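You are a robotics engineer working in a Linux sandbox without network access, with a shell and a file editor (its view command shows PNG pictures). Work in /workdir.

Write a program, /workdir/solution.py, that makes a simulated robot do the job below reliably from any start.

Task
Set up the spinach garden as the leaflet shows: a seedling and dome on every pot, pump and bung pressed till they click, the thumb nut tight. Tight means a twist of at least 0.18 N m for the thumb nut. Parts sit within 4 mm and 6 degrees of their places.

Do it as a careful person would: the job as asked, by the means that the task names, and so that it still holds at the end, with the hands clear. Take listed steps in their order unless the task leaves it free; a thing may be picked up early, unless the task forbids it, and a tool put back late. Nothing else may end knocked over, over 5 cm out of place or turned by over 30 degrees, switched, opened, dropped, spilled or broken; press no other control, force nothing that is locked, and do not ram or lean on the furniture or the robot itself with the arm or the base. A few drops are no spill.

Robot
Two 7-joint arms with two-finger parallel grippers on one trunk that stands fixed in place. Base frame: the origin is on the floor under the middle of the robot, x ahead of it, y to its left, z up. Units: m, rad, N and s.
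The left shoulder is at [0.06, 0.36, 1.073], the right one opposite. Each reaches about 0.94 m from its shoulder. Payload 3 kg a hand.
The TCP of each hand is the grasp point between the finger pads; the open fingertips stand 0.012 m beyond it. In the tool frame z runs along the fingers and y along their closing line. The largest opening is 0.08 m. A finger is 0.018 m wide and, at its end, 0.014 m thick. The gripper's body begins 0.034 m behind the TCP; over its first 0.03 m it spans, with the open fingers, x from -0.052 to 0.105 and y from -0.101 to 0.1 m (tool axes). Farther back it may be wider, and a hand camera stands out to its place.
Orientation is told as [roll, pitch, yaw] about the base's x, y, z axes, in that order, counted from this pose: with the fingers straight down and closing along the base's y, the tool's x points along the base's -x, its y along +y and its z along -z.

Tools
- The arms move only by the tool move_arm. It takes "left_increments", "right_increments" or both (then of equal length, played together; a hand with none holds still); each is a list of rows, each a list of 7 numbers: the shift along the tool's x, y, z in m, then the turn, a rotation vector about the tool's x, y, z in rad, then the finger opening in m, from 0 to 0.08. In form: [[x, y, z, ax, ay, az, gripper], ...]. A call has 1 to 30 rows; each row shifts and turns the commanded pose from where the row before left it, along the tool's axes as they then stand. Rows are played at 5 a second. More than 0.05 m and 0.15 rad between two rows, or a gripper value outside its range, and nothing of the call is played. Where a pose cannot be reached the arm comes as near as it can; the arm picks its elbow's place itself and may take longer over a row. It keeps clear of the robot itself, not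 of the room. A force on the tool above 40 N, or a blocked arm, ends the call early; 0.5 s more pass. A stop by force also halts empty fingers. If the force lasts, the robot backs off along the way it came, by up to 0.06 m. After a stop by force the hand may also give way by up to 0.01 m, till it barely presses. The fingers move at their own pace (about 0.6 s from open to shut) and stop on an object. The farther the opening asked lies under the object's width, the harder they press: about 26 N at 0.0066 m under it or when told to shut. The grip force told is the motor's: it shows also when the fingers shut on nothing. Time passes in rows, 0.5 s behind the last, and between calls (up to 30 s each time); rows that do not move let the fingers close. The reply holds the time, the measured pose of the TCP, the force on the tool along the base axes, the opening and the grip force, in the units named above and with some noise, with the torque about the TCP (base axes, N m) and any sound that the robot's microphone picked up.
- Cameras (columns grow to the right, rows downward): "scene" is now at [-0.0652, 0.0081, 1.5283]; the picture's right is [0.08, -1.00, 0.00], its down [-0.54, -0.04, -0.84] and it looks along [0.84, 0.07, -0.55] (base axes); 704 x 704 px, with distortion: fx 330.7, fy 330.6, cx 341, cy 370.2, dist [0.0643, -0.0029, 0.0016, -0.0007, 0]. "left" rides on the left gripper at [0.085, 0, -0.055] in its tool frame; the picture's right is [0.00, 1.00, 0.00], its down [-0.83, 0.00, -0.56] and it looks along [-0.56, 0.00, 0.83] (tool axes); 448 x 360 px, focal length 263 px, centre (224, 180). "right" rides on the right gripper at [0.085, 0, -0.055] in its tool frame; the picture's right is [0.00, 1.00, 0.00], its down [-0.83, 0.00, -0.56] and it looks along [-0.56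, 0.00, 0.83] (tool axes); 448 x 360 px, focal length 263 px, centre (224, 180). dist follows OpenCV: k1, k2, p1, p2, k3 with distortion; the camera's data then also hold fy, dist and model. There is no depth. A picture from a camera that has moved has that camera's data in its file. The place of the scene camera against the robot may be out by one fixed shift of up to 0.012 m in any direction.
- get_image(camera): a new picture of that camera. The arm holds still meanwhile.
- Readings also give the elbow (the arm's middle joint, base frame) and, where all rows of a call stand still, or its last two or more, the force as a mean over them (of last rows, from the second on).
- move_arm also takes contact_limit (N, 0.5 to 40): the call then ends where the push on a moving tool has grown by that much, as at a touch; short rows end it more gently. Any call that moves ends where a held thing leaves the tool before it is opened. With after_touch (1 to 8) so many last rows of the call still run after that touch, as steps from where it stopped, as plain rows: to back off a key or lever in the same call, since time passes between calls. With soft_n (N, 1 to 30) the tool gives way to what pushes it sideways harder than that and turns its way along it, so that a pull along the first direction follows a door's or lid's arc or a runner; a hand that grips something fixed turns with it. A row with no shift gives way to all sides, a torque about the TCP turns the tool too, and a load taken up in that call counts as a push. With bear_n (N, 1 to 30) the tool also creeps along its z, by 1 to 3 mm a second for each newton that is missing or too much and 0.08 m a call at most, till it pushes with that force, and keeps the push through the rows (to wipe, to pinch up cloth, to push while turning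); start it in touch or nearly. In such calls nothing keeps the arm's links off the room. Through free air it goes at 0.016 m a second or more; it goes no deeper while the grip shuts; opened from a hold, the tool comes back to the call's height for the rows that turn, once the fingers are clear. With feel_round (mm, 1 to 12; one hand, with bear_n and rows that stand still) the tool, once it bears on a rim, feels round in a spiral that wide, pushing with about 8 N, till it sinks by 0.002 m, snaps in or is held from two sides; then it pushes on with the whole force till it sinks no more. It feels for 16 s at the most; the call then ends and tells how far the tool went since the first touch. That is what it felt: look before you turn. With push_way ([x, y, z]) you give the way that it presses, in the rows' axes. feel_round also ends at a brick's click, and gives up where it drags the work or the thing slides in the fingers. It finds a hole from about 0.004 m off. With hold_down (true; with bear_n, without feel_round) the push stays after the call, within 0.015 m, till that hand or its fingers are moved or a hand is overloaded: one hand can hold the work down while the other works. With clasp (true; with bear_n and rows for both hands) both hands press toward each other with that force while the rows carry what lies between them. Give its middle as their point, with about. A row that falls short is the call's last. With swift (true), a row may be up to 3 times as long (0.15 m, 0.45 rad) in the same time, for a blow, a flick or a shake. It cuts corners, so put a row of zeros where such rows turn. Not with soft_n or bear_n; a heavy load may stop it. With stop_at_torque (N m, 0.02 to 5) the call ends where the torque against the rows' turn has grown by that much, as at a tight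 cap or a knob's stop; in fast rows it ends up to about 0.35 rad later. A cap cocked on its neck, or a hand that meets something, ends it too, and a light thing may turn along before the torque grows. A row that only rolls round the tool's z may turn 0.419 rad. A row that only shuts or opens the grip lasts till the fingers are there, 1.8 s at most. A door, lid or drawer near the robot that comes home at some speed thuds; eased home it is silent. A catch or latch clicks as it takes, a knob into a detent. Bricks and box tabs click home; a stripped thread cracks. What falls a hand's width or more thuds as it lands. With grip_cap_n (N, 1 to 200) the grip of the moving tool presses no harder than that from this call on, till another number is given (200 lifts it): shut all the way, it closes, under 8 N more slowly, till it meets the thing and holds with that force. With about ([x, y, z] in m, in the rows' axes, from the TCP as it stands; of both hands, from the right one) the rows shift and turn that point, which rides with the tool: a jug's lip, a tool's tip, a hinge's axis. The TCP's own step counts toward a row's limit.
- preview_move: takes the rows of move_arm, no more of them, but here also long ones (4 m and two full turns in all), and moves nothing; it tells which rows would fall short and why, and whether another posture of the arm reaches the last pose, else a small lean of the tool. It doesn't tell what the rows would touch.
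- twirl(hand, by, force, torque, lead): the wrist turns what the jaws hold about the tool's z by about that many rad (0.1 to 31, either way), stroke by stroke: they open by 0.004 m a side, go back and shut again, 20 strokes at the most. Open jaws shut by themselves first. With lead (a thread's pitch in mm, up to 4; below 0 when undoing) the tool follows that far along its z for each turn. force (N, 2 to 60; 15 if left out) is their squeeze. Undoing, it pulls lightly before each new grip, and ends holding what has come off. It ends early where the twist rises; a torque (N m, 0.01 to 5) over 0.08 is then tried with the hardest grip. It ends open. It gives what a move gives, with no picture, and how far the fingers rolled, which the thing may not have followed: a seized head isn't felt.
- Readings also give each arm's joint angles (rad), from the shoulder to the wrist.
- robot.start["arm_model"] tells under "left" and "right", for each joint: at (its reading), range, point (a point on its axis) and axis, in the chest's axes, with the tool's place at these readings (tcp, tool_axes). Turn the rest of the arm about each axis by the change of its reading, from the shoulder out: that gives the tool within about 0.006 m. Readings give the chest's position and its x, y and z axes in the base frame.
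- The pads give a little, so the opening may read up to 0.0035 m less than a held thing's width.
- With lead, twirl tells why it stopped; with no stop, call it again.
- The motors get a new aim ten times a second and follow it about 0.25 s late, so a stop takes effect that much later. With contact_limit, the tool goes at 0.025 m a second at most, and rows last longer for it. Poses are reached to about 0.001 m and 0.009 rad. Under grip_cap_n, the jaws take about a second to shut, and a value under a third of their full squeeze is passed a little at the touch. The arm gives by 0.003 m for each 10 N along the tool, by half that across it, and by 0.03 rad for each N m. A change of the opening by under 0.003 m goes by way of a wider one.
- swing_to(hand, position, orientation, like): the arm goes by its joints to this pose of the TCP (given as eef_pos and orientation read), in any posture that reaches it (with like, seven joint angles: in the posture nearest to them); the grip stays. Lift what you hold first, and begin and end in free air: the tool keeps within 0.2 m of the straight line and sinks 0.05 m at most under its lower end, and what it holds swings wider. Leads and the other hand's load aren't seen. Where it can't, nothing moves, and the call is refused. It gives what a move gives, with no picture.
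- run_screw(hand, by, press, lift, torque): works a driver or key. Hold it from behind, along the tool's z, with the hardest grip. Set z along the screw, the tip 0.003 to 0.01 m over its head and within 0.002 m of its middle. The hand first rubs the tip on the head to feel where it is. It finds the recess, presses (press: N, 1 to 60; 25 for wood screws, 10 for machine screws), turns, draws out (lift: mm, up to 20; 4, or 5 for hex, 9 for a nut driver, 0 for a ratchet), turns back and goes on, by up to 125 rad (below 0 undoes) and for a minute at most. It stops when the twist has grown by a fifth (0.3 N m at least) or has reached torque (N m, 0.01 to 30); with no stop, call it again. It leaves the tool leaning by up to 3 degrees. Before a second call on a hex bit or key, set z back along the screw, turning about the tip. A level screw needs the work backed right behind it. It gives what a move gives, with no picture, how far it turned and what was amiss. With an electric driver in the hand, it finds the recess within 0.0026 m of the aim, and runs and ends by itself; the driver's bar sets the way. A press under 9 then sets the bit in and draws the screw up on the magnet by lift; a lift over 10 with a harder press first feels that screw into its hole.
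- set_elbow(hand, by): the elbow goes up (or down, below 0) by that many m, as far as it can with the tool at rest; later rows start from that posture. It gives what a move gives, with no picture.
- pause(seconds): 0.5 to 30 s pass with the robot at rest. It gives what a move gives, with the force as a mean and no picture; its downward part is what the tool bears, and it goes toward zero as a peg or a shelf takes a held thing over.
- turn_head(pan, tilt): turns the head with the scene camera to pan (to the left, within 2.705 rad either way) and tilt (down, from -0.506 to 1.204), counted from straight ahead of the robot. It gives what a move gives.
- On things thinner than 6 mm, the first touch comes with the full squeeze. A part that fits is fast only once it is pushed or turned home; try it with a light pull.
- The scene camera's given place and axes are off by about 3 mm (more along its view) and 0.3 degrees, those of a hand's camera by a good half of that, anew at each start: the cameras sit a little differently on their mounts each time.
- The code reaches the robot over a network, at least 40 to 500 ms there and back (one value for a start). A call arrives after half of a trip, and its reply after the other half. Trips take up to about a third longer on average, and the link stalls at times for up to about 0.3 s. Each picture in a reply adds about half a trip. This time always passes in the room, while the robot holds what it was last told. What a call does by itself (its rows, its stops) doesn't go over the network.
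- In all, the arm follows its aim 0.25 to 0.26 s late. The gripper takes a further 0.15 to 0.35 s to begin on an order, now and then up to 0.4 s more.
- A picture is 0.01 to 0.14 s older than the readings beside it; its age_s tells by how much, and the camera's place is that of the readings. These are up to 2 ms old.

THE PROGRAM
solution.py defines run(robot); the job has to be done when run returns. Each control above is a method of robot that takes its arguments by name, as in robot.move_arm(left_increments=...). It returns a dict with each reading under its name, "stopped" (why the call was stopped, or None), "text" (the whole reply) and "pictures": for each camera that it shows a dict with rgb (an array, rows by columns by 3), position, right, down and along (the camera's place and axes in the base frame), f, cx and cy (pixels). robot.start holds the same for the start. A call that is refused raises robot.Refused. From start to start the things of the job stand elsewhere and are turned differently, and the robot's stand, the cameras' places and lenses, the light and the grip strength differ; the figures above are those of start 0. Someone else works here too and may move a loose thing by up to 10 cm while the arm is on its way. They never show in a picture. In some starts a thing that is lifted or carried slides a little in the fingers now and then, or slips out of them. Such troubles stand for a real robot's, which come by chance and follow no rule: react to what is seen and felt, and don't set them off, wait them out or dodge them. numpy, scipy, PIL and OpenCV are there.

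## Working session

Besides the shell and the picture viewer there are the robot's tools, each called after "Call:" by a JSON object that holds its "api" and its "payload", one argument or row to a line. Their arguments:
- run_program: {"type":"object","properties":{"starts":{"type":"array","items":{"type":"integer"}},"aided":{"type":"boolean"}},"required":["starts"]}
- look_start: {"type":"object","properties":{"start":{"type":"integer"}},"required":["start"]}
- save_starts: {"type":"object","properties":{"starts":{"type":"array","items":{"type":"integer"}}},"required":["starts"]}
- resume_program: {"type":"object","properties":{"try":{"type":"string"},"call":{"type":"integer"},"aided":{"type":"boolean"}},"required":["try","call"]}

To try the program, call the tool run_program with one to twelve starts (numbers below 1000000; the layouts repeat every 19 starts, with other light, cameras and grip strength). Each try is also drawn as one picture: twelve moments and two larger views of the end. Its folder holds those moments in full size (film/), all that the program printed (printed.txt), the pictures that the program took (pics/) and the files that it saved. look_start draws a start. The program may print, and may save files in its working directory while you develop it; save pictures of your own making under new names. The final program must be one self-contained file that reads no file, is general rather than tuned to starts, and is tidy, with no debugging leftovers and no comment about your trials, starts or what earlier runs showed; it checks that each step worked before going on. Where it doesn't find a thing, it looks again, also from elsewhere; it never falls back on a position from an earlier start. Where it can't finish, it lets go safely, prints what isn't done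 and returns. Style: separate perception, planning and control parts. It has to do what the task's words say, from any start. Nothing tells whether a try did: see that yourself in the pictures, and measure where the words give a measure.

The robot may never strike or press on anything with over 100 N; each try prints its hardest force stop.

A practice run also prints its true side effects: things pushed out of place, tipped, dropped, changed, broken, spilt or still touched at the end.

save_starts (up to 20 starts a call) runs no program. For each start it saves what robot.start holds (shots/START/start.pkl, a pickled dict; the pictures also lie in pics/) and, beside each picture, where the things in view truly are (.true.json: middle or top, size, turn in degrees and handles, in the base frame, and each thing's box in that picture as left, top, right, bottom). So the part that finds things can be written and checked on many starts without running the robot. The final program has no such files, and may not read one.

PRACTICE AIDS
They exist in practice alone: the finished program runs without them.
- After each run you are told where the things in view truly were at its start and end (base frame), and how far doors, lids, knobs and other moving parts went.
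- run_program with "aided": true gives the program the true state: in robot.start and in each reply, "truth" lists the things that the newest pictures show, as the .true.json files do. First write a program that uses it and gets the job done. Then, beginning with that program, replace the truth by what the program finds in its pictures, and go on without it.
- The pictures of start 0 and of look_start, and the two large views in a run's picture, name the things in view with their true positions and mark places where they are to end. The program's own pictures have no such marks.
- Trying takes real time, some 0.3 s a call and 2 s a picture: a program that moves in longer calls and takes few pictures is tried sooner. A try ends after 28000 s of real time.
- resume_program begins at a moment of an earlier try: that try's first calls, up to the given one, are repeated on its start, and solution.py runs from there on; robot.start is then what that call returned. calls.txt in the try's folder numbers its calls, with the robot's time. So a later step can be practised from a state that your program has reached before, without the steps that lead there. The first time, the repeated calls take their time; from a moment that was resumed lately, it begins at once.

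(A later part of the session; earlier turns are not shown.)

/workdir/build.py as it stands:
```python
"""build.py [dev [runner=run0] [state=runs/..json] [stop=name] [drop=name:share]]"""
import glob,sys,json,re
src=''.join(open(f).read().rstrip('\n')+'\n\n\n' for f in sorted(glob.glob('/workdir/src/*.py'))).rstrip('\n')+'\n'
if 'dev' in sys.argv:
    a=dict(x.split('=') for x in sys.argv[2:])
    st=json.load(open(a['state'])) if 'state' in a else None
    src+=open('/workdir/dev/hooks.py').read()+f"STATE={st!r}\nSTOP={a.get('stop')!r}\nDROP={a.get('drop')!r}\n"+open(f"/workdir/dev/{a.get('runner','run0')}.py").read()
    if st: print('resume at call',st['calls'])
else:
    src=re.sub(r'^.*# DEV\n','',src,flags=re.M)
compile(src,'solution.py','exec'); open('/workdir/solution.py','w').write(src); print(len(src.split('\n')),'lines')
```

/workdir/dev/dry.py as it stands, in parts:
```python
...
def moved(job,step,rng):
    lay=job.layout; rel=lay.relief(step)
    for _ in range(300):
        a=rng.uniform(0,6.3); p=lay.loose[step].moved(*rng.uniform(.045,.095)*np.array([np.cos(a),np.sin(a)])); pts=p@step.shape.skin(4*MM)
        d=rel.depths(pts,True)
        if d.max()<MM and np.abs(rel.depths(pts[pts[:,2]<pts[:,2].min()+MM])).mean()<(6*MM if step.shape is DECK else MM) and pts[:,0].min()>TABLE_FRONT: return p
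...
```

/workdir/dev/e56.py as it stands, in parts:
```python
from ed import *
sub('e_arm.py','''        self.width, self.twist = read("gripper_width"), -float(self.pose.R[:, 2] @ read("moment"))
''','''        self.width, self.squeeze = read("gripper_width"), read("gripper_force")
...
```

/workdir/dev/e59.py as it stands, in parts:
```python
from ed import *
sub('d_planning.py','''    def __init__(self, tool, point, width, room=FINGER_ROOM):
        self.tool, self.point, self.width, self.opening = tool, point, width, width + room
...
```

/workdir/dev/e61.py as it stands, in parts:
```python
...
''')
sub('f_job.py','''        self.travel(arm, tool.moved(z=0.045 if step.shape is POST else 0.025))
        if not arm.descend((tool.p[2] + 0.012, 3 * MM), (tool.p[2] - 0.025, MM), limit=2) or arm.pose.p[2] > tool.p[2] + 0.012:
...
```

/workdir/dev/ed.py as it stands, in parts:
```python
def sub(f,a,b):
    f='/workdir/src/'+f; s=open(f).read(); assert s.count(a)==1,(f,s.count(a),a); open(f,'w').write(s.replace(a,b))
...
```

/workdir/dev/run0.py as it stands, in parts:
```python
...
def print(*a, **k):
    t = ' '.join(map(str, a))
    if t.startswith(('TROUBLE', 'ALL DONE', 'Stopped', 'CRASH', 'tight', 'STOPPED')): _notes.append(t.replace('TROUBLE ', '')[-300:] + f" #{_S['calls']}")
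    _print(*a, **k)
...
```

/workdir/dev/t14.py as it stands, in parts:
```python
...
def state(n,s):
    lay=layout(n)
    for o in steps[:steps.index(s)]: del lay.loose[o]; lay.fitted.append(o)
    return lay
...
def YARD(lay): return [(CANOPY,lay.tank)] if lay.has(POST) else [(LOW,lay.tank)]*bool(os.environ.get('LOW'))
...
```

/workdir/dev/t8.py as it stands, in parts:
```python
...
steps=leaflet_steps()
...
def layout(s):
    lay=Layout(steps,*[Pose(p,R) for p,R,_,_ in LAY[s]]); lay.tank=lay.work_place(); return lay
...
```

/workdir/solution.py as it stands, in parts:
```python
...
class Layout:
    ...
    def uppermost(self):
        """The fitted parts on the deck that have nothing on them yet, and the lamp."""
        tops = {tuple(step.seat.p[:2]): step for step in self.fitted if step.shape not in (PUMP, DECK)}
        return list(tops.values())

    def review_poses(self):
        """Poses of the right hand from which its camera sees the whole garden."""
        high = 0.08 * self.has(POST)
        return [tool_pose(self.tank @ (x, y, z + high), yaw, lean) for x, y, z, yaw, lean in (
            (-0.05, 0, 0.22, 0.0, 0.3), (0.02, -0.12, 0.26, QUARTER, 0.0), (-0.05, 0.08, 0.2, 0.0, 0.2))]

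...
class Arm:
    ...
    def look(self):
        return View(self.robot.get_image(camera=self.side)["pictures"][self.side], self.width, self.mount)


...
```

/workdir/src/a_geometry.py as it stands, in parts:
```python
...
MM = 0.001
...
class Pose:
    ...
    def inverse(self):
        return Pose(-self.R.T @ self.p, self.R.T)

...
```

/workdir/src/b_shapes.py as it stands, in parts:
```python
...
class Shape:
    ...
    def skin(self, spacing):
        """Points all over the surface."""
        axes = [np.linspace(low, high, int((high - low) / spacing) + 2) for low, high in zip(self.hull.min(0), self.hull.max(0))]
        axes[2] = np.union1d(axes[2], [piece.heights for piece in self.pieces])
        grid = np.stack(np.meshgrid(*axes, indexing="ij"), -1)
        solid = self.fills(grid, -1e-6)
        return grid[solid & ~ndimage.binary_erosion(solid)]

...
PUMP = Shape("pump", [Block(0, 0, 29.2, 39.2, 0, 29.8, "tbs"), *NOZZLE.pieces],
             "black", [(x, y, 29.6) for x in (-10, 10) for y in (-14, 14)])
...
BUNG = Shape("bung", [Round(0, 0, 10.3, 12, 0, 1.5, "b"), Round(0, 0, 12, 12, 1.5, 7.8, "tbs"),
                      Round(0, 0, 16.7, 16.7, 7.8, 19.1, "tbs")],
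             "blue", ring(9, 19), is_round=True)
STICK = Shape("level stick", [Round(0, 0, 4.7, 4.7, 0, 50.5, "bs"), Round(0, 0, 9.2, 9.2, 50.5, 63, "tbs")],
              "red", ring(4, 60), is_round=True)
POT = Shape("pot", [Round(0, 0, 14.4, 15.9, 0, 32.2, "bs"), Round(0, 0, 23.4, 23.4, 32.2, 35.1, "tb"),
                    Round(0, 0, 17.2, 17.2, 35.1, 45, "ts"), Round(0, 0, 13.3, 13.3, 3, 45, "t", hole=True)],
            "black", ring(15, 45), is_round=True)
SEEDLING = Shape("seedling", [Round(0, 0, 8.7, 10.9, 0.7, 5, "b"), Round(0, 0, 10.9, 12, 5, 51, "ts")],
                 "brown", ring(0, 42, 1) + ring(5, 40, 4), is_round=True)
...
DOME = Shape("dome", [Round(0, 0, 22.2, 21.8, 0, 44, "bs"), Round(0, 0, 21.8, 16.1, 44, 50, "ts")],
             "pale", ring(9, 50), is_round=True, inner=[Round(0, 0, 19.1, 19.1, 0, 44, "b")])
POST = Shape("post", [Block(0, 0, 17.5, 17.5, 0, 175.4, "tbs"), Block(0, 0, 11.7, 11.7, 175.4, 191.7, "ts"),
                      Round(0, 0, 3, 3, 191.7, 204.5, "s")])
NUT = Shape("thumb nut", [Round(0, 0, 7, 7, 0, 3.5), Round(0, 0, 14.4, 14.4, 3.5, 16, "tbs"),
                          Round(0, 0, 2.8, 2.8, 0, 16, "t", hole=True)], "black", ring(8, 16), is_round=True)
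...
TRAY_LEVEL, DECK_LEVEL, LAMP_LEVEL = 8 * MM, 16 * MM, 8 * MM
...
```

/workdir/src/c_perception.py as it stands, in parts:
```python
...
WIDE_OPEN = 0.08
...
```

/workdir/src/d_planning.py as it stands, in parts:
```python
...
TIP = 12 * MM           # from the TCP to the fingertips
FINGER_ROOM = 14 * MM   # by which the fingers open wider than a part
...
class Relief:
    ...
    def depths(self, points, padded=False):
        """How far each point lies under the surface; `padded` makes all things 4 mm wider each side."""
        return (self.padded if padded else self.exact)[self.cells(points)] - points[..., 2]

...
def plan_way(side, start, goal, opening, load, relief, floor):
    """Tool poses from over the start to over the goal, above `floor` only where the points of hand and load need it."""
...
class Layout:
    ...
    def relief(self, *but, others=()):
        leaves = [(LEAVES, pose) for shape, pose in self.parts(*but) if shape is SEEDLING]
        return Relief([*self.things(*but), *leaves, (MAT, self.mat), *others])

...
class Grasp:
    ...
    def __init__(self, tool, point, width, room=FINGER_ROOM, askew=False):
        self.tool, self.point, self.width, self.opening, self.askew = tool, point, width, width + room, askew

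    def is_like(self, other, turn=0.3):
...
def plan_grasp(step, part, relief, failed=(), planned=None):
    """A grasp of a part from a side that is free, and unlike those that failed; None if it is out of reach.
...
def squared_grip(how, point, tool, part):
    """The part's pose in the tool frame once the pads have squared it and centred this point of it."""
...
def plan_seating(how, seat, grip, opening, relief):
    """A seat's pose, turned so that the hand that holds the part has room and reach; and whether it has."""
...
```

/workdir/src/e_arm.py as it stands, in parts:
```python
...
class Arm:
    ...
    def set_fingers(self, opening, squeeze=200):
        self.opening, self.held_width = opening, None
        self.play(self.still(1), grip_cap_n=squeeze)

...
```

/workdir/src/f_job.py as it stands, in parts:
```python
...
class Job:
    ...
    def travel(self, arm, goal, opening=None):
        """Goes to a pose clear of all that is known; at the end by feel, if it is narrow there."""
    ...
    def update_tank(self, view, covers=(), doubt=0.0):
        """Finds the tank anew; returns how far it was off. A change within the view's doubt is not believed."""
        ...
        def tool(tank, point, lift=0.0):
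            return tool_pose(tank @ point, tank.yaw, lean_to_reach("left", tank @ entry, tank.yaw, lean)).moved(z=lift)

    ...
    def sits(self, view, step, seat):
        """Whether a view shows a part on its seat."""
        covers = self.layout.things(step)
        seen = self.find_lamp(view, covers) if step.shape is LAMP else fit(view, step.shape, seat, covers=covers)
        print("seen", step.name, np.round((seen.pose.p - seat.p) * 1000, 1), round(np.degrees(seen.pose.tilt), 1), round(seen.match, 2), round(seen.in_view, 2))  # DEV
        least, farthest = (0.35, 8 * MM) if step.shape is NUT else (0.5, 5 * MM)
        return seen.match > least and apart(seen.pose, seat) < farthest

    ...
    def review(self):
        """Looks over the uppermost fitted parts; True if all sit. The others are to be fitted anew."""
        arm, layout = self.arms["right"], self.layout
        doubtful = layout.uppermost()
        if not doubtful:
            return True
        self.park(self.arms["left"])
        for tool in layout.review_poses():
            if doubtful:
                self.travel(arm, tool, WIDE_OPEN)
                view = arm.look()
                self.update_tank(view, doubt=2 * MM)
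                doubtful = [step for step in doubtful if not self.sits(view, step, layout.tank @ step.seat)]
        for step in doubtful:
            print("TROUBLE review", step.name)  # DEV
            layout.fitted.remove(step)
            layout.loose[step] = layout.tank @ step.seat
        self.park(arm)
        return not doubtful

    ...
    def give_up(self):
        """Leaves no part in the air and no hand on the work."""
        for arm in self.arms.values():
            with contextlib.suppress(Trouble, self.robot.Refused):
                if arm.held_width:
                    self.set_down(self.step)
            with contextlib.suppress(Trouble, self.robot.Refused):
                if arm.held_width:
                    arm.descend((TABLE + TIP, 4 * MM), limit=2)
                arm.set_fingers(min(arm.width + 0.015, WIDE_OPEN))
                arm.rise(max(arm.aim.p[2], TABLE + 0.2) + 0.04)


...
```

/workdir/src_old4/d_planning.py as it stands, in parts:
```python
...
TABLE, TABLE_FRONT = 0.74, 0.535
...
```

```bash
cd /workdir; cat dev/t14.py; cat dev/cov.sh; sed -n 1,215p src/b_shapes.py | grep -nE '^[A-Z_]+(, [A-Z_]+)* = ' | cut -c1-210
```

```text
# coverage of fallen-part recovery (geometry only)
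from t8 import *
import collections,warnings; warnings.simplefilter('ignore')
rng=np.random.default_rng(int(sys.argv[1])); N=int(sys.argv[2]); res=collections.Counter(); bad=[]
names=sys.argv[3].split(",") if sys.argv[3:] and sys.argv[3] else None
def state(n,s):
    lay=layout(n)
    for o in steps[:steps.index(s)]: del lay.loose[o]; lay.fitted.append(o)
    return lay
LOW=Shape('low',[Block(170,0,200,242,30,35)])
def YARD(lay): return [(CANOPY,lay.tank)] if lay.has(POST) else [(LOW,lay.tank)]*bool(os.environ.get('LOW'))
def sample(lay,s,R):
    h=s.handling; part=lay.loose[s]; G=plan_grasp(s,part,R); grip=squared_grip(h,G.point,G.tool,part)
    seat,_=plan_seating(h,lay.tank@s.seat,grip,G.opening,R)
    way=plan_way(h.side,G.tool.moved(z=.015),seat.moved(z=h.hover)@grip.inverse(),G.opening,grip@s.shape.skin(4*MM),lay.relief(s,others=YARD(lay)),TABLE+TRAY_LEVEL+h.top+TIP+3*MM)
    P=np.array([w@grip.p for w in way]); L=np.r_[0,np.cumsum(np.linalg.norm(np.diff(P,axis=0),axis=1))]
    for _ in range(3000):
        u=rng.random()*L[-1]; p0=np.array([np.interp(u,L,P[:,k]) for k in range(3)]); H=max(0,-R.depths(p0[None])[0])
        topple=1 if s.shape in (STICK,POST) else .8 if s.shape is SEEDLING else .1 if H<.025 else .6
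        kind='up' if rng.random()>topple else 'down' if s.shape in (POT,DOME,BUNG,NUT) and rng.random()<(.5 if s.shape in (BUNG,NUT) else .1) else 'lying'
        att=np.eye(3) if kind=='up' else rotation(y=np.pi) if kind=='down' else rotation(x=QUARTER) if s.shape is PUMP and rng.random()<.5 else rotation(y=lying_tilt(s.shape))
        for _ in range(30):
            p=p0+rng.normal(0,.008+.3*H+.012*(kind!='up'),3); A=rotation(z=rng.uniform(-np.pi,np.pi) if kind!='up' else rng.normal(0,.3))@att
            pose=Pose(p-A@s.shape.middle,A).at_height(TABLE); pts=pose@s.shape.skin(3*MM); d=R.depths(pts); pose=pose.moved(z=d.max()); pts[:,2]+=d.max()
            low=pts[pts[:,2]<pts[:,2].min()+2*MM]
            if (R.depths(low)>-3*MM).mean()>.8 and min(abs(pts[:,2].min()-TABLE-k*MM) for k in (0,8,74))<1.5*MM and p[0]>.55 and R.depths(pose@s.shape.middle[None])[0]>-(pose@s.shape.middle)[2]+pts[:,2].min()-9*MM: return pose,kind
def solve(lay,s,R):
    h=s.handling; log=[]; W=lay.with_tank(lay.tank); RW=R
    def blocked(L):
        R=L.relief(s); G=plan_grasp(s,L.loose[s],R)
        return (1e6 if G is None else awkwardness(h.side,G.tool,G.opening,R)[1]),G,R
    for k in range(5):
        part=lay.loose[s]; b,G,R=blocked(lay)
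        if b:
            for L in lay.roomier():
                b2,G2,R2=blocked(L)
                if b2<b/2: b,G,R,lay=b2,G2,R2,L; log.append(f"T{L.tank.p[0]:.2f}"); break
        if G is None: return 'unreachable',log
        grip=squared_grip(h,G.point,G.tool,part); log.append(f"g{np.round(tool_angles(G.tool)[:2],1)}z{G.point[2]*1000:.0f}")
        if b:
            d=R.depths(G.tool@arm_points(h.side,G.tool,G.opening)).max(); q=np.abs(lay.tank.inverse()@part@s.shape.middle)
            R2=Relief([(sh,p) for sh,p in lay.things(s) if apart(p,lay.tank)>.125 and sh is not GARDEN or sh is BARE_TRAY]); G2=plan_grasp(s,part,R2)
            if d>=3*MM: return ('inside' if q[0]<.07 and q[1]<.12 else 'tank' if G2 and not awkwardness(h.side,G2.tool,G2.opening,R2)[1] else 'parts'),log+[f"{d*1000:.0f}mm"]
        if plan_seating(h,W.tank@s.seat,grip,G.opening,RW)[1]: return f'ok{k}',log
        try: L,pl,rest=plan_setting_down(s,G,grip,lay)
        except Trouble: return 'noroom',log
        if L is not lay: log.append(f"T{L.tank.p[0]:.2f}")
        lay=L
        log.append(f"s{np.round(tool_angles(pl@grip.inverse())[:2],1)}t{rest.tilt:.1f}@{np.round((W.tank.inverse()@rest@s.shape.middle)[:2]*100).astype(int)}"); lay.loose[s]=rest
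    return 'loop',log
if __name__=='__main__':
  for i in range(N):
    c=[s for s in steps if s.shape not in (DECK,LAMP) and (not names or s.shape.name in names)]; c=c+[x for x in c if x.shape is PUMP]*3; s=c[i%len(c)]; n=int(rng.integers(19)); lay=state(n,s); R=lay.relief(s)
    pose,kind=sample(lay,s,R)
    lay.loose[s]=pose; t=time.time(); r,log=solve(lay,s,R); res[s.shape.name,r]+=1
    print(s.shape.name.split()[-1],r,n,s.number,kind,np.round((lay.tank.inverse()@pose@s.shape.middle)*1000),round(np.arctan2(pose.R[1,2],pose.R[0,2]),1),*log,f"{time.time()-t:.0f}s",flush=True)
#!/bin/bash
# cov.sh N [names]
cd /workdir/dev; (timeout 560 python3 t14.py 1 $1 "$2" > ../tmp/c1.txt &  timeout 560 python3 t14.py 2 $1 "$2" > ../tmp/c2.txt; wait); sort ../tmp/c1.txt ../tmp/c2.txt > ../tmp/c.txt
awk '{c[$1" "$2]++; k[$1]; t++; if($2~/^ok/) g++} END{for(p in k){s=p":"; n=asorti(c,o); for(i=1;i<=n;i++){split(o[i],a," "); if(a[1]==p) s=s" "a[2]"="c[o[i]]}; print s}; print g"/"t}' ../tmp/c.txt 2>/dev/null || cut -d' ' -f1,2 ../tmp/c.txt | uniq -c | awk '{s[$2]=s[$2]" "$3"="$1; t+=$1; if($3~/^ok/) g+=$1} END{for(p in s) print p":"s[p]; print g"/"t}'
120:POT_HOLES = [(20, y) for y in (84, 28, -28, -84)]
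121:STICK_HOLE, BUNG_HOLE, DECK_HANDLE = (-38, 75), (-38, -75), (-38, 0)
122:CRADLE, SOCKET, LAMP_HOLE = (-36, 0), (87, 0), (68, 0)
123:RIM_HEIGHT, LEDGE_HEIGHT, DECK_TOP = 76, 66, 74
125:TANK_PIECES = [
129:TANK = Shape("tank", TANK_PIECES + [
141:DECK_SPOTS = [(x, y) for x in (-58, -12, 55) for y in (-104, -52, 0, 52, 104)]
142:DECK = Shape("deck", deck_pieces(0, "t"), "green", [(*spot, 8) for spot in DECK_SPOTS])
143:GARDEN = Shape("tank with its deck", TANK_PIECES + deck_pieces(LEDGE_HEIGHT, ""), "green",
145:LAMP = Shape("lamp", [
149:NOZZLE = Shape("nozzle", [Round(0, 0, 4.9, 4.9, 29.8, 43.5, "ts")], "blue", ring(3, 37, 4) + ring(3, 41, 4))
150:PUMP = Shape("pump", [Block(0, 0, 29.2, 39.2, 0, 29.8, "tbs"), *NOZZLE.pieces],
152:PUMP_BULK = Shape("pump's body with a margin", [Block(0, 0, 33, 43, -2, 31.8)])
153:BUNG = Shape("bung", [Round(0, 0, 10.3, 12, 0, 1.5, "b"), Round(0, 0, 12, 12, 1.5, 7.8, "tbs"),
156:STICK = Shape("level stick", [Round(0, 0, 4.7, 4.7, 0, 50.5, "bs"), Round(0, 0, 9.2, 9.2, 50.5, 63, "tbs")],
158:POT = Shape("pot", [Round(0, 0, 14.4, 15.9, 0, 32.2, "bs"), Round(0, 0, 23.4, 23.4, 32.2, 35.1, "tb"),
161:SEEDLING = Shape("seedling", [Round(0, 0, 8.7, 10.9, 0.7, 5, "b"), Round(0, 0, 10.9, 12, 5, 51, "ts")],
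163:LEAVES = Shape("leaves", [Round(0, 0, 15, 15, 56, 66)])
164:DOME = Shape("dome", [Round(0, 0, 22.2, 21.8, 0, 44, "bs"), Round(0, 0, 21.8, 16.1, 44, 50, "ts")],
166:POST = Shape("post", [Block(0, 0, 17.5, 17.5, 0, 175.4, "tbs"), Block(0, 0, 11.7, 11.7, 175.4, 191.7, "ts"),
168:NUT = Shape("thumb nut", [Round(0, 0, 7, 7, 0, 3.5), Round(0, 0, 14.4, 14.4, 3.5, 16, "tbs"),
170:STANDS_ON_ITS_HEAD = (POT, DOME, BUNG, NUT)
173:TRAY_COLUMNS = (102, 34, -34, -102)
174:TRAY_PLACES = {
178:TRAY = Shape("tray", [piece for y in TRAY_COLUMNS for piece in (
186:BARE_TRAY = Shape("bare tray", [
189:TANK_BULK = Shape("room that the tank takes", [Block(0, 0, 144, 242, -10, 250), Block(*SOCKET, 30.2, 30.2, -10, 250)])
190:CANOPY = Shape("room round the standing post, which loads are lifted over", [Block(110, 0, 360, 260, 220, 230)])
191:MAT = Shape("mat", [Block(84, 0, 339, 280, -16, -8), *[Block(0, y, 110, 8, -8, 0) for y in (-42, 42)]])
194:TABLE, TABLE_FRONT, WALL = 0.74, 0.535, -0.565
196:TRAY_LEVEL, DECK_LEVEL, LAMP_LEVEL = 8 * MM, 16 * MM, 8 * MM
215:KNUCKLE = 0.06 * np.vstack([ring(np.sin(a), -np.cos(a), 24) for a in np.linspace(0.15, 2.4, 10)])
```

```bash
cd /workdir/dev; cat > e63.py <<'EOF'
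from ed import *
sub('d_planning.py','''        self.tool, self.point, self.width, self.opening, self.askew = tool, point, width, width + room, askew
''','''        self.tool, self.point, self.width, self.askew = tool, point, width, askew
        self.opening = min(width + room, WIDE_OPEN)
''')
sub('e_arm.py','''        self.opening, self.held_width = opening, None
''','''        self.opening, self.held_width = min(opening, WIDE_OPEN), None
''')
sub('f_job.py','''arm.set_fingers(min(arm.width + 0.015, WIDE_OPEN))''','''arm.set_fingers(arm.width + FINGER_ROOM)''')
sub('f_job.py','''        least, farthest = (0.35, 8 * MM) if step.shape is NUT else (0.5, 5 * MM)
''','''        least, farthest = {NUT: (0.35, 8 * MM), PUMP: (0.5, 8 * MM)}.get(step.shape, (0.5, 5 * MM))
''')
EOF
cat ed.py; python3 e63.py; cat t8.py | head -30
cat > t21.py <<'EOF'
# routes of all parts
import sys; sys.argv=['x','1','1']
from t14 import *
im=np.full((760,1000,3),255,np.uint8)
def px(p): return (int((0.45-p[1])*1000),int((1.05-p[0])*1000))
n=int(os.environ.get('N',16))
lay=layout(n)
R=lay.relief()
xs=np.arange(760); ys=np.arange(1000)
P=np.dstack(np.meshgrid(1.05-xs/1000,0.45-ys/1000,indexing='ij')+(np.zeros((760,1000)),)) if 0 else np.stack([*np.meshgrid(1.05-xs/1000,0.45-ys/1000,indexing='ij'),np.zeros((760,1000))],-1)
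R=state(n,steps[2]).relief()
im[:]=(255-np.clip((R.depths(P)-TABLE)*1800,0,200))[...,None].astype(np.uint8)
col={PUMP:(0,0,0),STICK:(0,0,255),BUNG:(0,140,255),POT:(255,0,0),SEEDLING:(0,160,0),DOME:(200,200,0),POST:(200,0,200),NUT:(90,90,160)}
for s in steps:
    if s.shape not in col: continue
    lay=state(n,s); R=lay.relief(s)
    h=s.handling; part=lay.loose[s]; G=plan_grasp(s,part,R); grip=squared_grip(h,G.point,G.tool,part)
    seat,_=plan_seating(h,lay.tank@s.seat,grip,G.opening,R)
    way=plan_way(h.side,G.tool.moved(z=.015),seat.moved(z=h.hover)@grip.inverse(),G.opening,grip@s.shape.skin(4*MM),lay.relief(s,others=YARD(lay)),TABLE+TRAY_LEVEL+h.top+TIP+3*MM)
    Q=[w@grip.p for w in way]
    for a,b in zip(Q,Q[1:]): cv2.line(im,px(a),px(b),col[s.shape],2)
    print(s.name,[int(round((q[2]-TABLE)*1000)) for q in Q])
cv2.imwrite('../tmp/a.png',im[100:560,200:])
EOF
python3 t21.py
```

```text
def sub(f,a,b):
    f='/workdir/src/'+f; s=open(f).read(); assert s.count(a)==1,(f,s.count(a),a); open(f,'w').write(s.replace(a,b))
def between(f,a,b,new):
    f='/workdir/src/'+f; s=open(f).read(); i=s.index(a); j=s.index(b,i) if b else len(s); open(f,'w').write(s[:i]+new+s[j:])
from load import *
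import sys
steps=leaflet_steps()
LAY={}
if os.path.exists('lay.pkl'): LAY=pickle.load(open('lay.pkl','rb'))
else:
  for s in range(19):
    st=pickle.load(open(f'/workdir/shots/{s}/start.pkl','rb')); V={h:View(st['pictures'][h],.08,mount_from_fingers(st['pictures'][h],.08) or Pose()) for h in ('left','right')}
    P=[search(V[h],sh,g,.18,t)[0] for sh,h,g,t in ((TANK,"left",upright(.8,0,TABLE),.6),(TRAY,"right",upright(.66,-.3,.748),.3),(DECK,"left",upright(.72,.3,.756),.35))]
    LAY[s]=[(p.pose.p,p.pose.R,p.match,p.in_view) for p in P]
  pickle.dump(LAY,open('lay.pkl','wb'))
def layout(s):
    lay=Layout(steps,*[Pose(p,R) for p,R,_,_ in LAY[s]]); lay.tank=lay.work_place(); return lay
if __name__=='__main__':
 for n in range(19):
  lay=layout(n); out=[]
  for s in steps:
    h=s.handling; part=lay.loose[s]; R=lay.relief(s); g=plan_grasp(s,part,R); G=g; g=G.tool; grip=squared_grip(h,G.point,g,part)
    seat,ok=plan_seating(h,lay.tank@s.seat,grip,G.opening,R); tool=seat@grip.inverse()
    a=awkwardness(h.side,g,G.opening,R)[:2]; t1=wrap(heading(g)-part.yaw-h.yaw); t2=wrap(seat.yaw-lay.tank.yaw)
    if any(a) or abs(t1)>.05 or abs(t2)>.05 or not ok: out.append(f"{s.name}: {t1:.2f} lean{np.arccos(-g.R[2,2]):.2f} {[int(x) for x in a]} {t2:.2f} {ok}")
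    del lay.loose[s]; lay.fitted.append(s)
  print(n,[(round(m,2),round(v,2)) for _,_,m,v in LAY[n]],out)
pump [24, 36, 108, 108, 108, 108, 93, 93, 93, 93, 93, 93, 93, 93, 93, 93, 93, 93]
level stick [45, 45, 45, 45, 45, 45, 45, 45, 45, 88, 88, 88, 88, 88, 88]
bung [129, 129, 96, 96, 96, 96, 96, 96, 96, 96, 96, 96, 96, 96]
pot 1 [30, 88, 88, 88, 88, 88, 88, 88, 88, 88]
pot 2 [30, 30, 30, 88, 88, 88, 88, 88, 88, 88]
pot 3 [20, 20, 20, 20, 20, 30, 88, 88, 88, 88, 88]
pot 4 [20, 20, 20, 20, 20, 20, 30, 30, 62, 88, 88, 88]
seedling 1 [38, 38, 38, 38, 38, 45, 87, 87, 88, 94, 98, 98]
seedling 2 [38, 38, 38, 38, 45, 45, 45, 45, 45, 87, 94, 98, 98]
seedling 3 [38, 38, 38, 38, 38, 38, 88, 98, 98, 98, 98]
seedling 4 [38, 38, 38, 38, 38, 38, 38, 87, 98, 98, 98]
dome 1 [33, 49, 49, 49, 49, 88, 88, 123, 123, 123, 123]
dome 2 [33, 33, 33, 33, 49, 49, 60, 88, 95, 123, 123, 123]
dome 3 [33, 33, 33, 33, 33, 33, 49, 49, 60, 88, 88, 123, 123, 123]
dome 4 [33, 33, 36, 36, 36, 36, 36, 39, 89, 123, 123, 123]
post [54, 54, 54, 54, 54, 54, 54, 54, 54, 54, 88, 88, 88]
thumb nut [22, 22, 22, 22, 191, 191, 205, 237, 242, 242, 242, 242, 243, 243]
```

View /workdir/tmp/a.png

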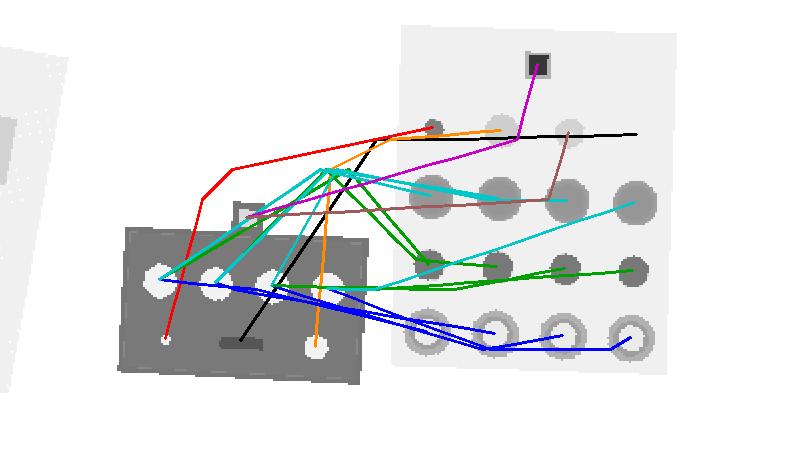

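```bash
cd /workdir; bash dev/cov.sh 50 "level stick"; grep -v ' ok' tmp/c.txt | cut -c1-150
```

```text
stick: ok0=13 ok1=72 ok2=1 parts=3 tank=11
86/100
stick parts 7 0 lying [141. 115.   7.] 0.4 T0.61 g[ 0.9 -0.4]z25 70mm 1s
stick parts 8 0 lying [ 199. -139.    7.] -0.0 g[-0.  -0.4]z65 6mm 1s
stick parts 8 0 lying [ 219. -204.   15.] 1.9 g[2.3 0.3]z57 5mm 1s
stick tank 1 0 lying [106.  60.   7.] 2.9 T0.61 g[3.4 0.3]z25 25mm 1s
stick tank 11 0 lying [117. -26.   7.] -2.2 g[3. 0.]z32 29mm 0s
stick tank 17 0 lying [111.  64.   7.] -1.9 T0.61 g[3.3 0.3]z32 13mm 1s
stick tank 18 0 lying [101.  88.   7.] -1.2 T0.61 g[3.5 0.3]z32 36mm 1s
stick tank 2 0 lying [104. 124.   7.] 1.9 T0.61 g[3.9 0.3]z32 10mm 1s
stick tank 3 0 lying [128.   6.   7.] 1.7 T0.61 g[3.7 0.3]z32 32mm 1s
stick tank 4 0 lying [121.  23.   7.] 1.8 T0.61 g[3. 0.]z32 19mm 1s
stick tank 5 0 lying [ 123. -100.    7.] -3.0 T0.61 g[2.2 0. ]z32 27mm 1s
stick tank 7 0 lying [98. 89.  7.] 1.8 T0.61 g[3.8 0.3]z32 36mm 1s
stick tank 8 0 lying [107. -25.   7.] 1.2 T0.61 g[3.2 0. ]z32 19mm 1s
stick tank 9 0 lying [105.  66.   7.] 2.9 T0.61 g[3.4 0.3]z25 22mm 1s
```

```bash
cd /workdir; cat dev/run0.py
```

```text
_print, _notes = print, []
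def print(*a, **k):
    t = ' '.join(map(str, a))
    if t.startswith(('TROUBLE', 'ALL DONE', 'Stopped', 'CRASH', 'tight', 'STOPPED')): _notes.append(t.replace('TROUBLE ', '')[-300:] + f" #{_S['calls']}")
    _print(*a, **k)
class _Stop(Exception): pass
_complete, _review, _travel, _work = Job.complete, Job.review, Job.travel, Job.work
def _c(job, step):
    _save(job, step.name if step.name not in _S else step.name + 'again'); _S[step.name] = 1
    if step.name == STOP: raise _Stop()
    return _complete(job, step)
def _r(job):
    print(f"== review (after call {_S['calls']})"); return _review(job)
_drops = dict(d.split(':') for d in DROP.split(',')) if DROP else {}
def _t(job, arm, goal, opening=None):
    if arm.held_width and job.step.name in _drops:
        spec = _drops.pop(job.step.name); rng = np.random.default_rng(int(abs(arm.pose.p[1]) * 1e5))
        share = rng.uniform(.15, 1) if spec[0] == 'r' else float(spec.rstrip('t'))
        way = plan_way(arm.side, arm.aim, goal, job.grasp.opening, job.grip @ job.step.shape.skin(4*MM), job.surroundings(arm), TABLE + TRAY_LEVEL + job.step.handling.top + TIP + 3*MM)
        way = way[:1 + int(share % 1 * len(way))]; at, rows = arm.aim, []
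        if share > 1: way = [w.moved(z=.03 * int(share)) for w in way]
        if spec[-1] == 't':
            for _ in range(50):
                g = tool_pose(way[-1].p, rng.uniform(-1.8, 2.6), -0.9)
                g = g.at_height(job.surroundings(arm).clear_height(g, np.vstack([arm_points(arm.side, g, job.grasp.opening, 8), job.grip @ job.step.shape.hull])) + .012)
                if can_reach(arm.side, g) and g.p[2] < way[-1].p[2] + .04: break
            _travel(job, arm, g); arm.set_fingers(job.grasp.opening + .01)
        else:
            for g in way: at, rows = g, rows + rows_between(at, g, arm.opening, .04)
            for r in rows[-3:]: r[6] = job.grasp.opening
            arm.held_width = None; arm.opening = job.grasp.opening; arm.play(rows + arm.still(2))
        _S['slip'] = 1
        raise Trouble(f'DROPPED at {share:.2f}')
    _travel(job, arm, goal, opening)
Job.complete, Job.review, Job.travel = _c, _r, _t
def _w(job):
    if STATE:
        _restore(job, STATE); job.survey = lambda: None
    try: _work(job)
    except _Stop: print('STOPPED as asked'); return
    except Exception:
        print('FAILED', _tb.format_exc()[-400:])
        for a in job.arms.values(): a.look()
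        _truth(job.robot._r.get_image(camera='scene'), 1)
        raise
    print('ALL DONE')
Job.work = _w
_run = run
def run(robot):
    try: _run(_Robot(robot))
    except Exception: print('CRASH', _tb.format_exc()[-600:])
    _print('='*2100); _print('; '.join(_notes)[-1200:])
```

```bash
cd /workdir/dev; cat > e64.py <<'EOF'
from ed import *
sub('f_job.py','''        for tool in layout.review_poses():
            if doubtful:
                self.travel(arm, tool, WIDE_OPEN)
                view = arm.look()
                self.update_tank(view, doubt=2 * MM)
                doubtful = [step for step in doubtful if not self.sits(view, step, layout.tank @ step.seat)]
''','''        for tool in layout.review_poses():
            if doubtful:
                self.travel(arm, tool, WIDE_OPEN)
                view = arm.look()
                doubtful = unseen(view, doubtful)
                if doubtful and self.update_tank(view, doubt=2 * MM) > 2 * MM:
                    doubtful = unseen(view, doubtful)
''')
sub('f_job.py','''        arm, layout = self.arms["right"], self.layout
        doubtful = layout.uppermost()
''','''        def unseen(view, steps):
            return [step for step in steps if not self.sits(view, step, layout.tank @ step.seat)]

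        arm, layout = self.arms["right"], self.layout
        doubtful = layout.uppermost()
''')
EOF
python3 e64.py; cd ..; python3 build.py dev "drop=pump:r,level stick:r,bung:r,pot 2:r,seedling 2:r,dome 3:r,thumb nut:r"; python3 -c "import runpy;runpy.run_path('solution.py')"
```

```text
2129 lines
```

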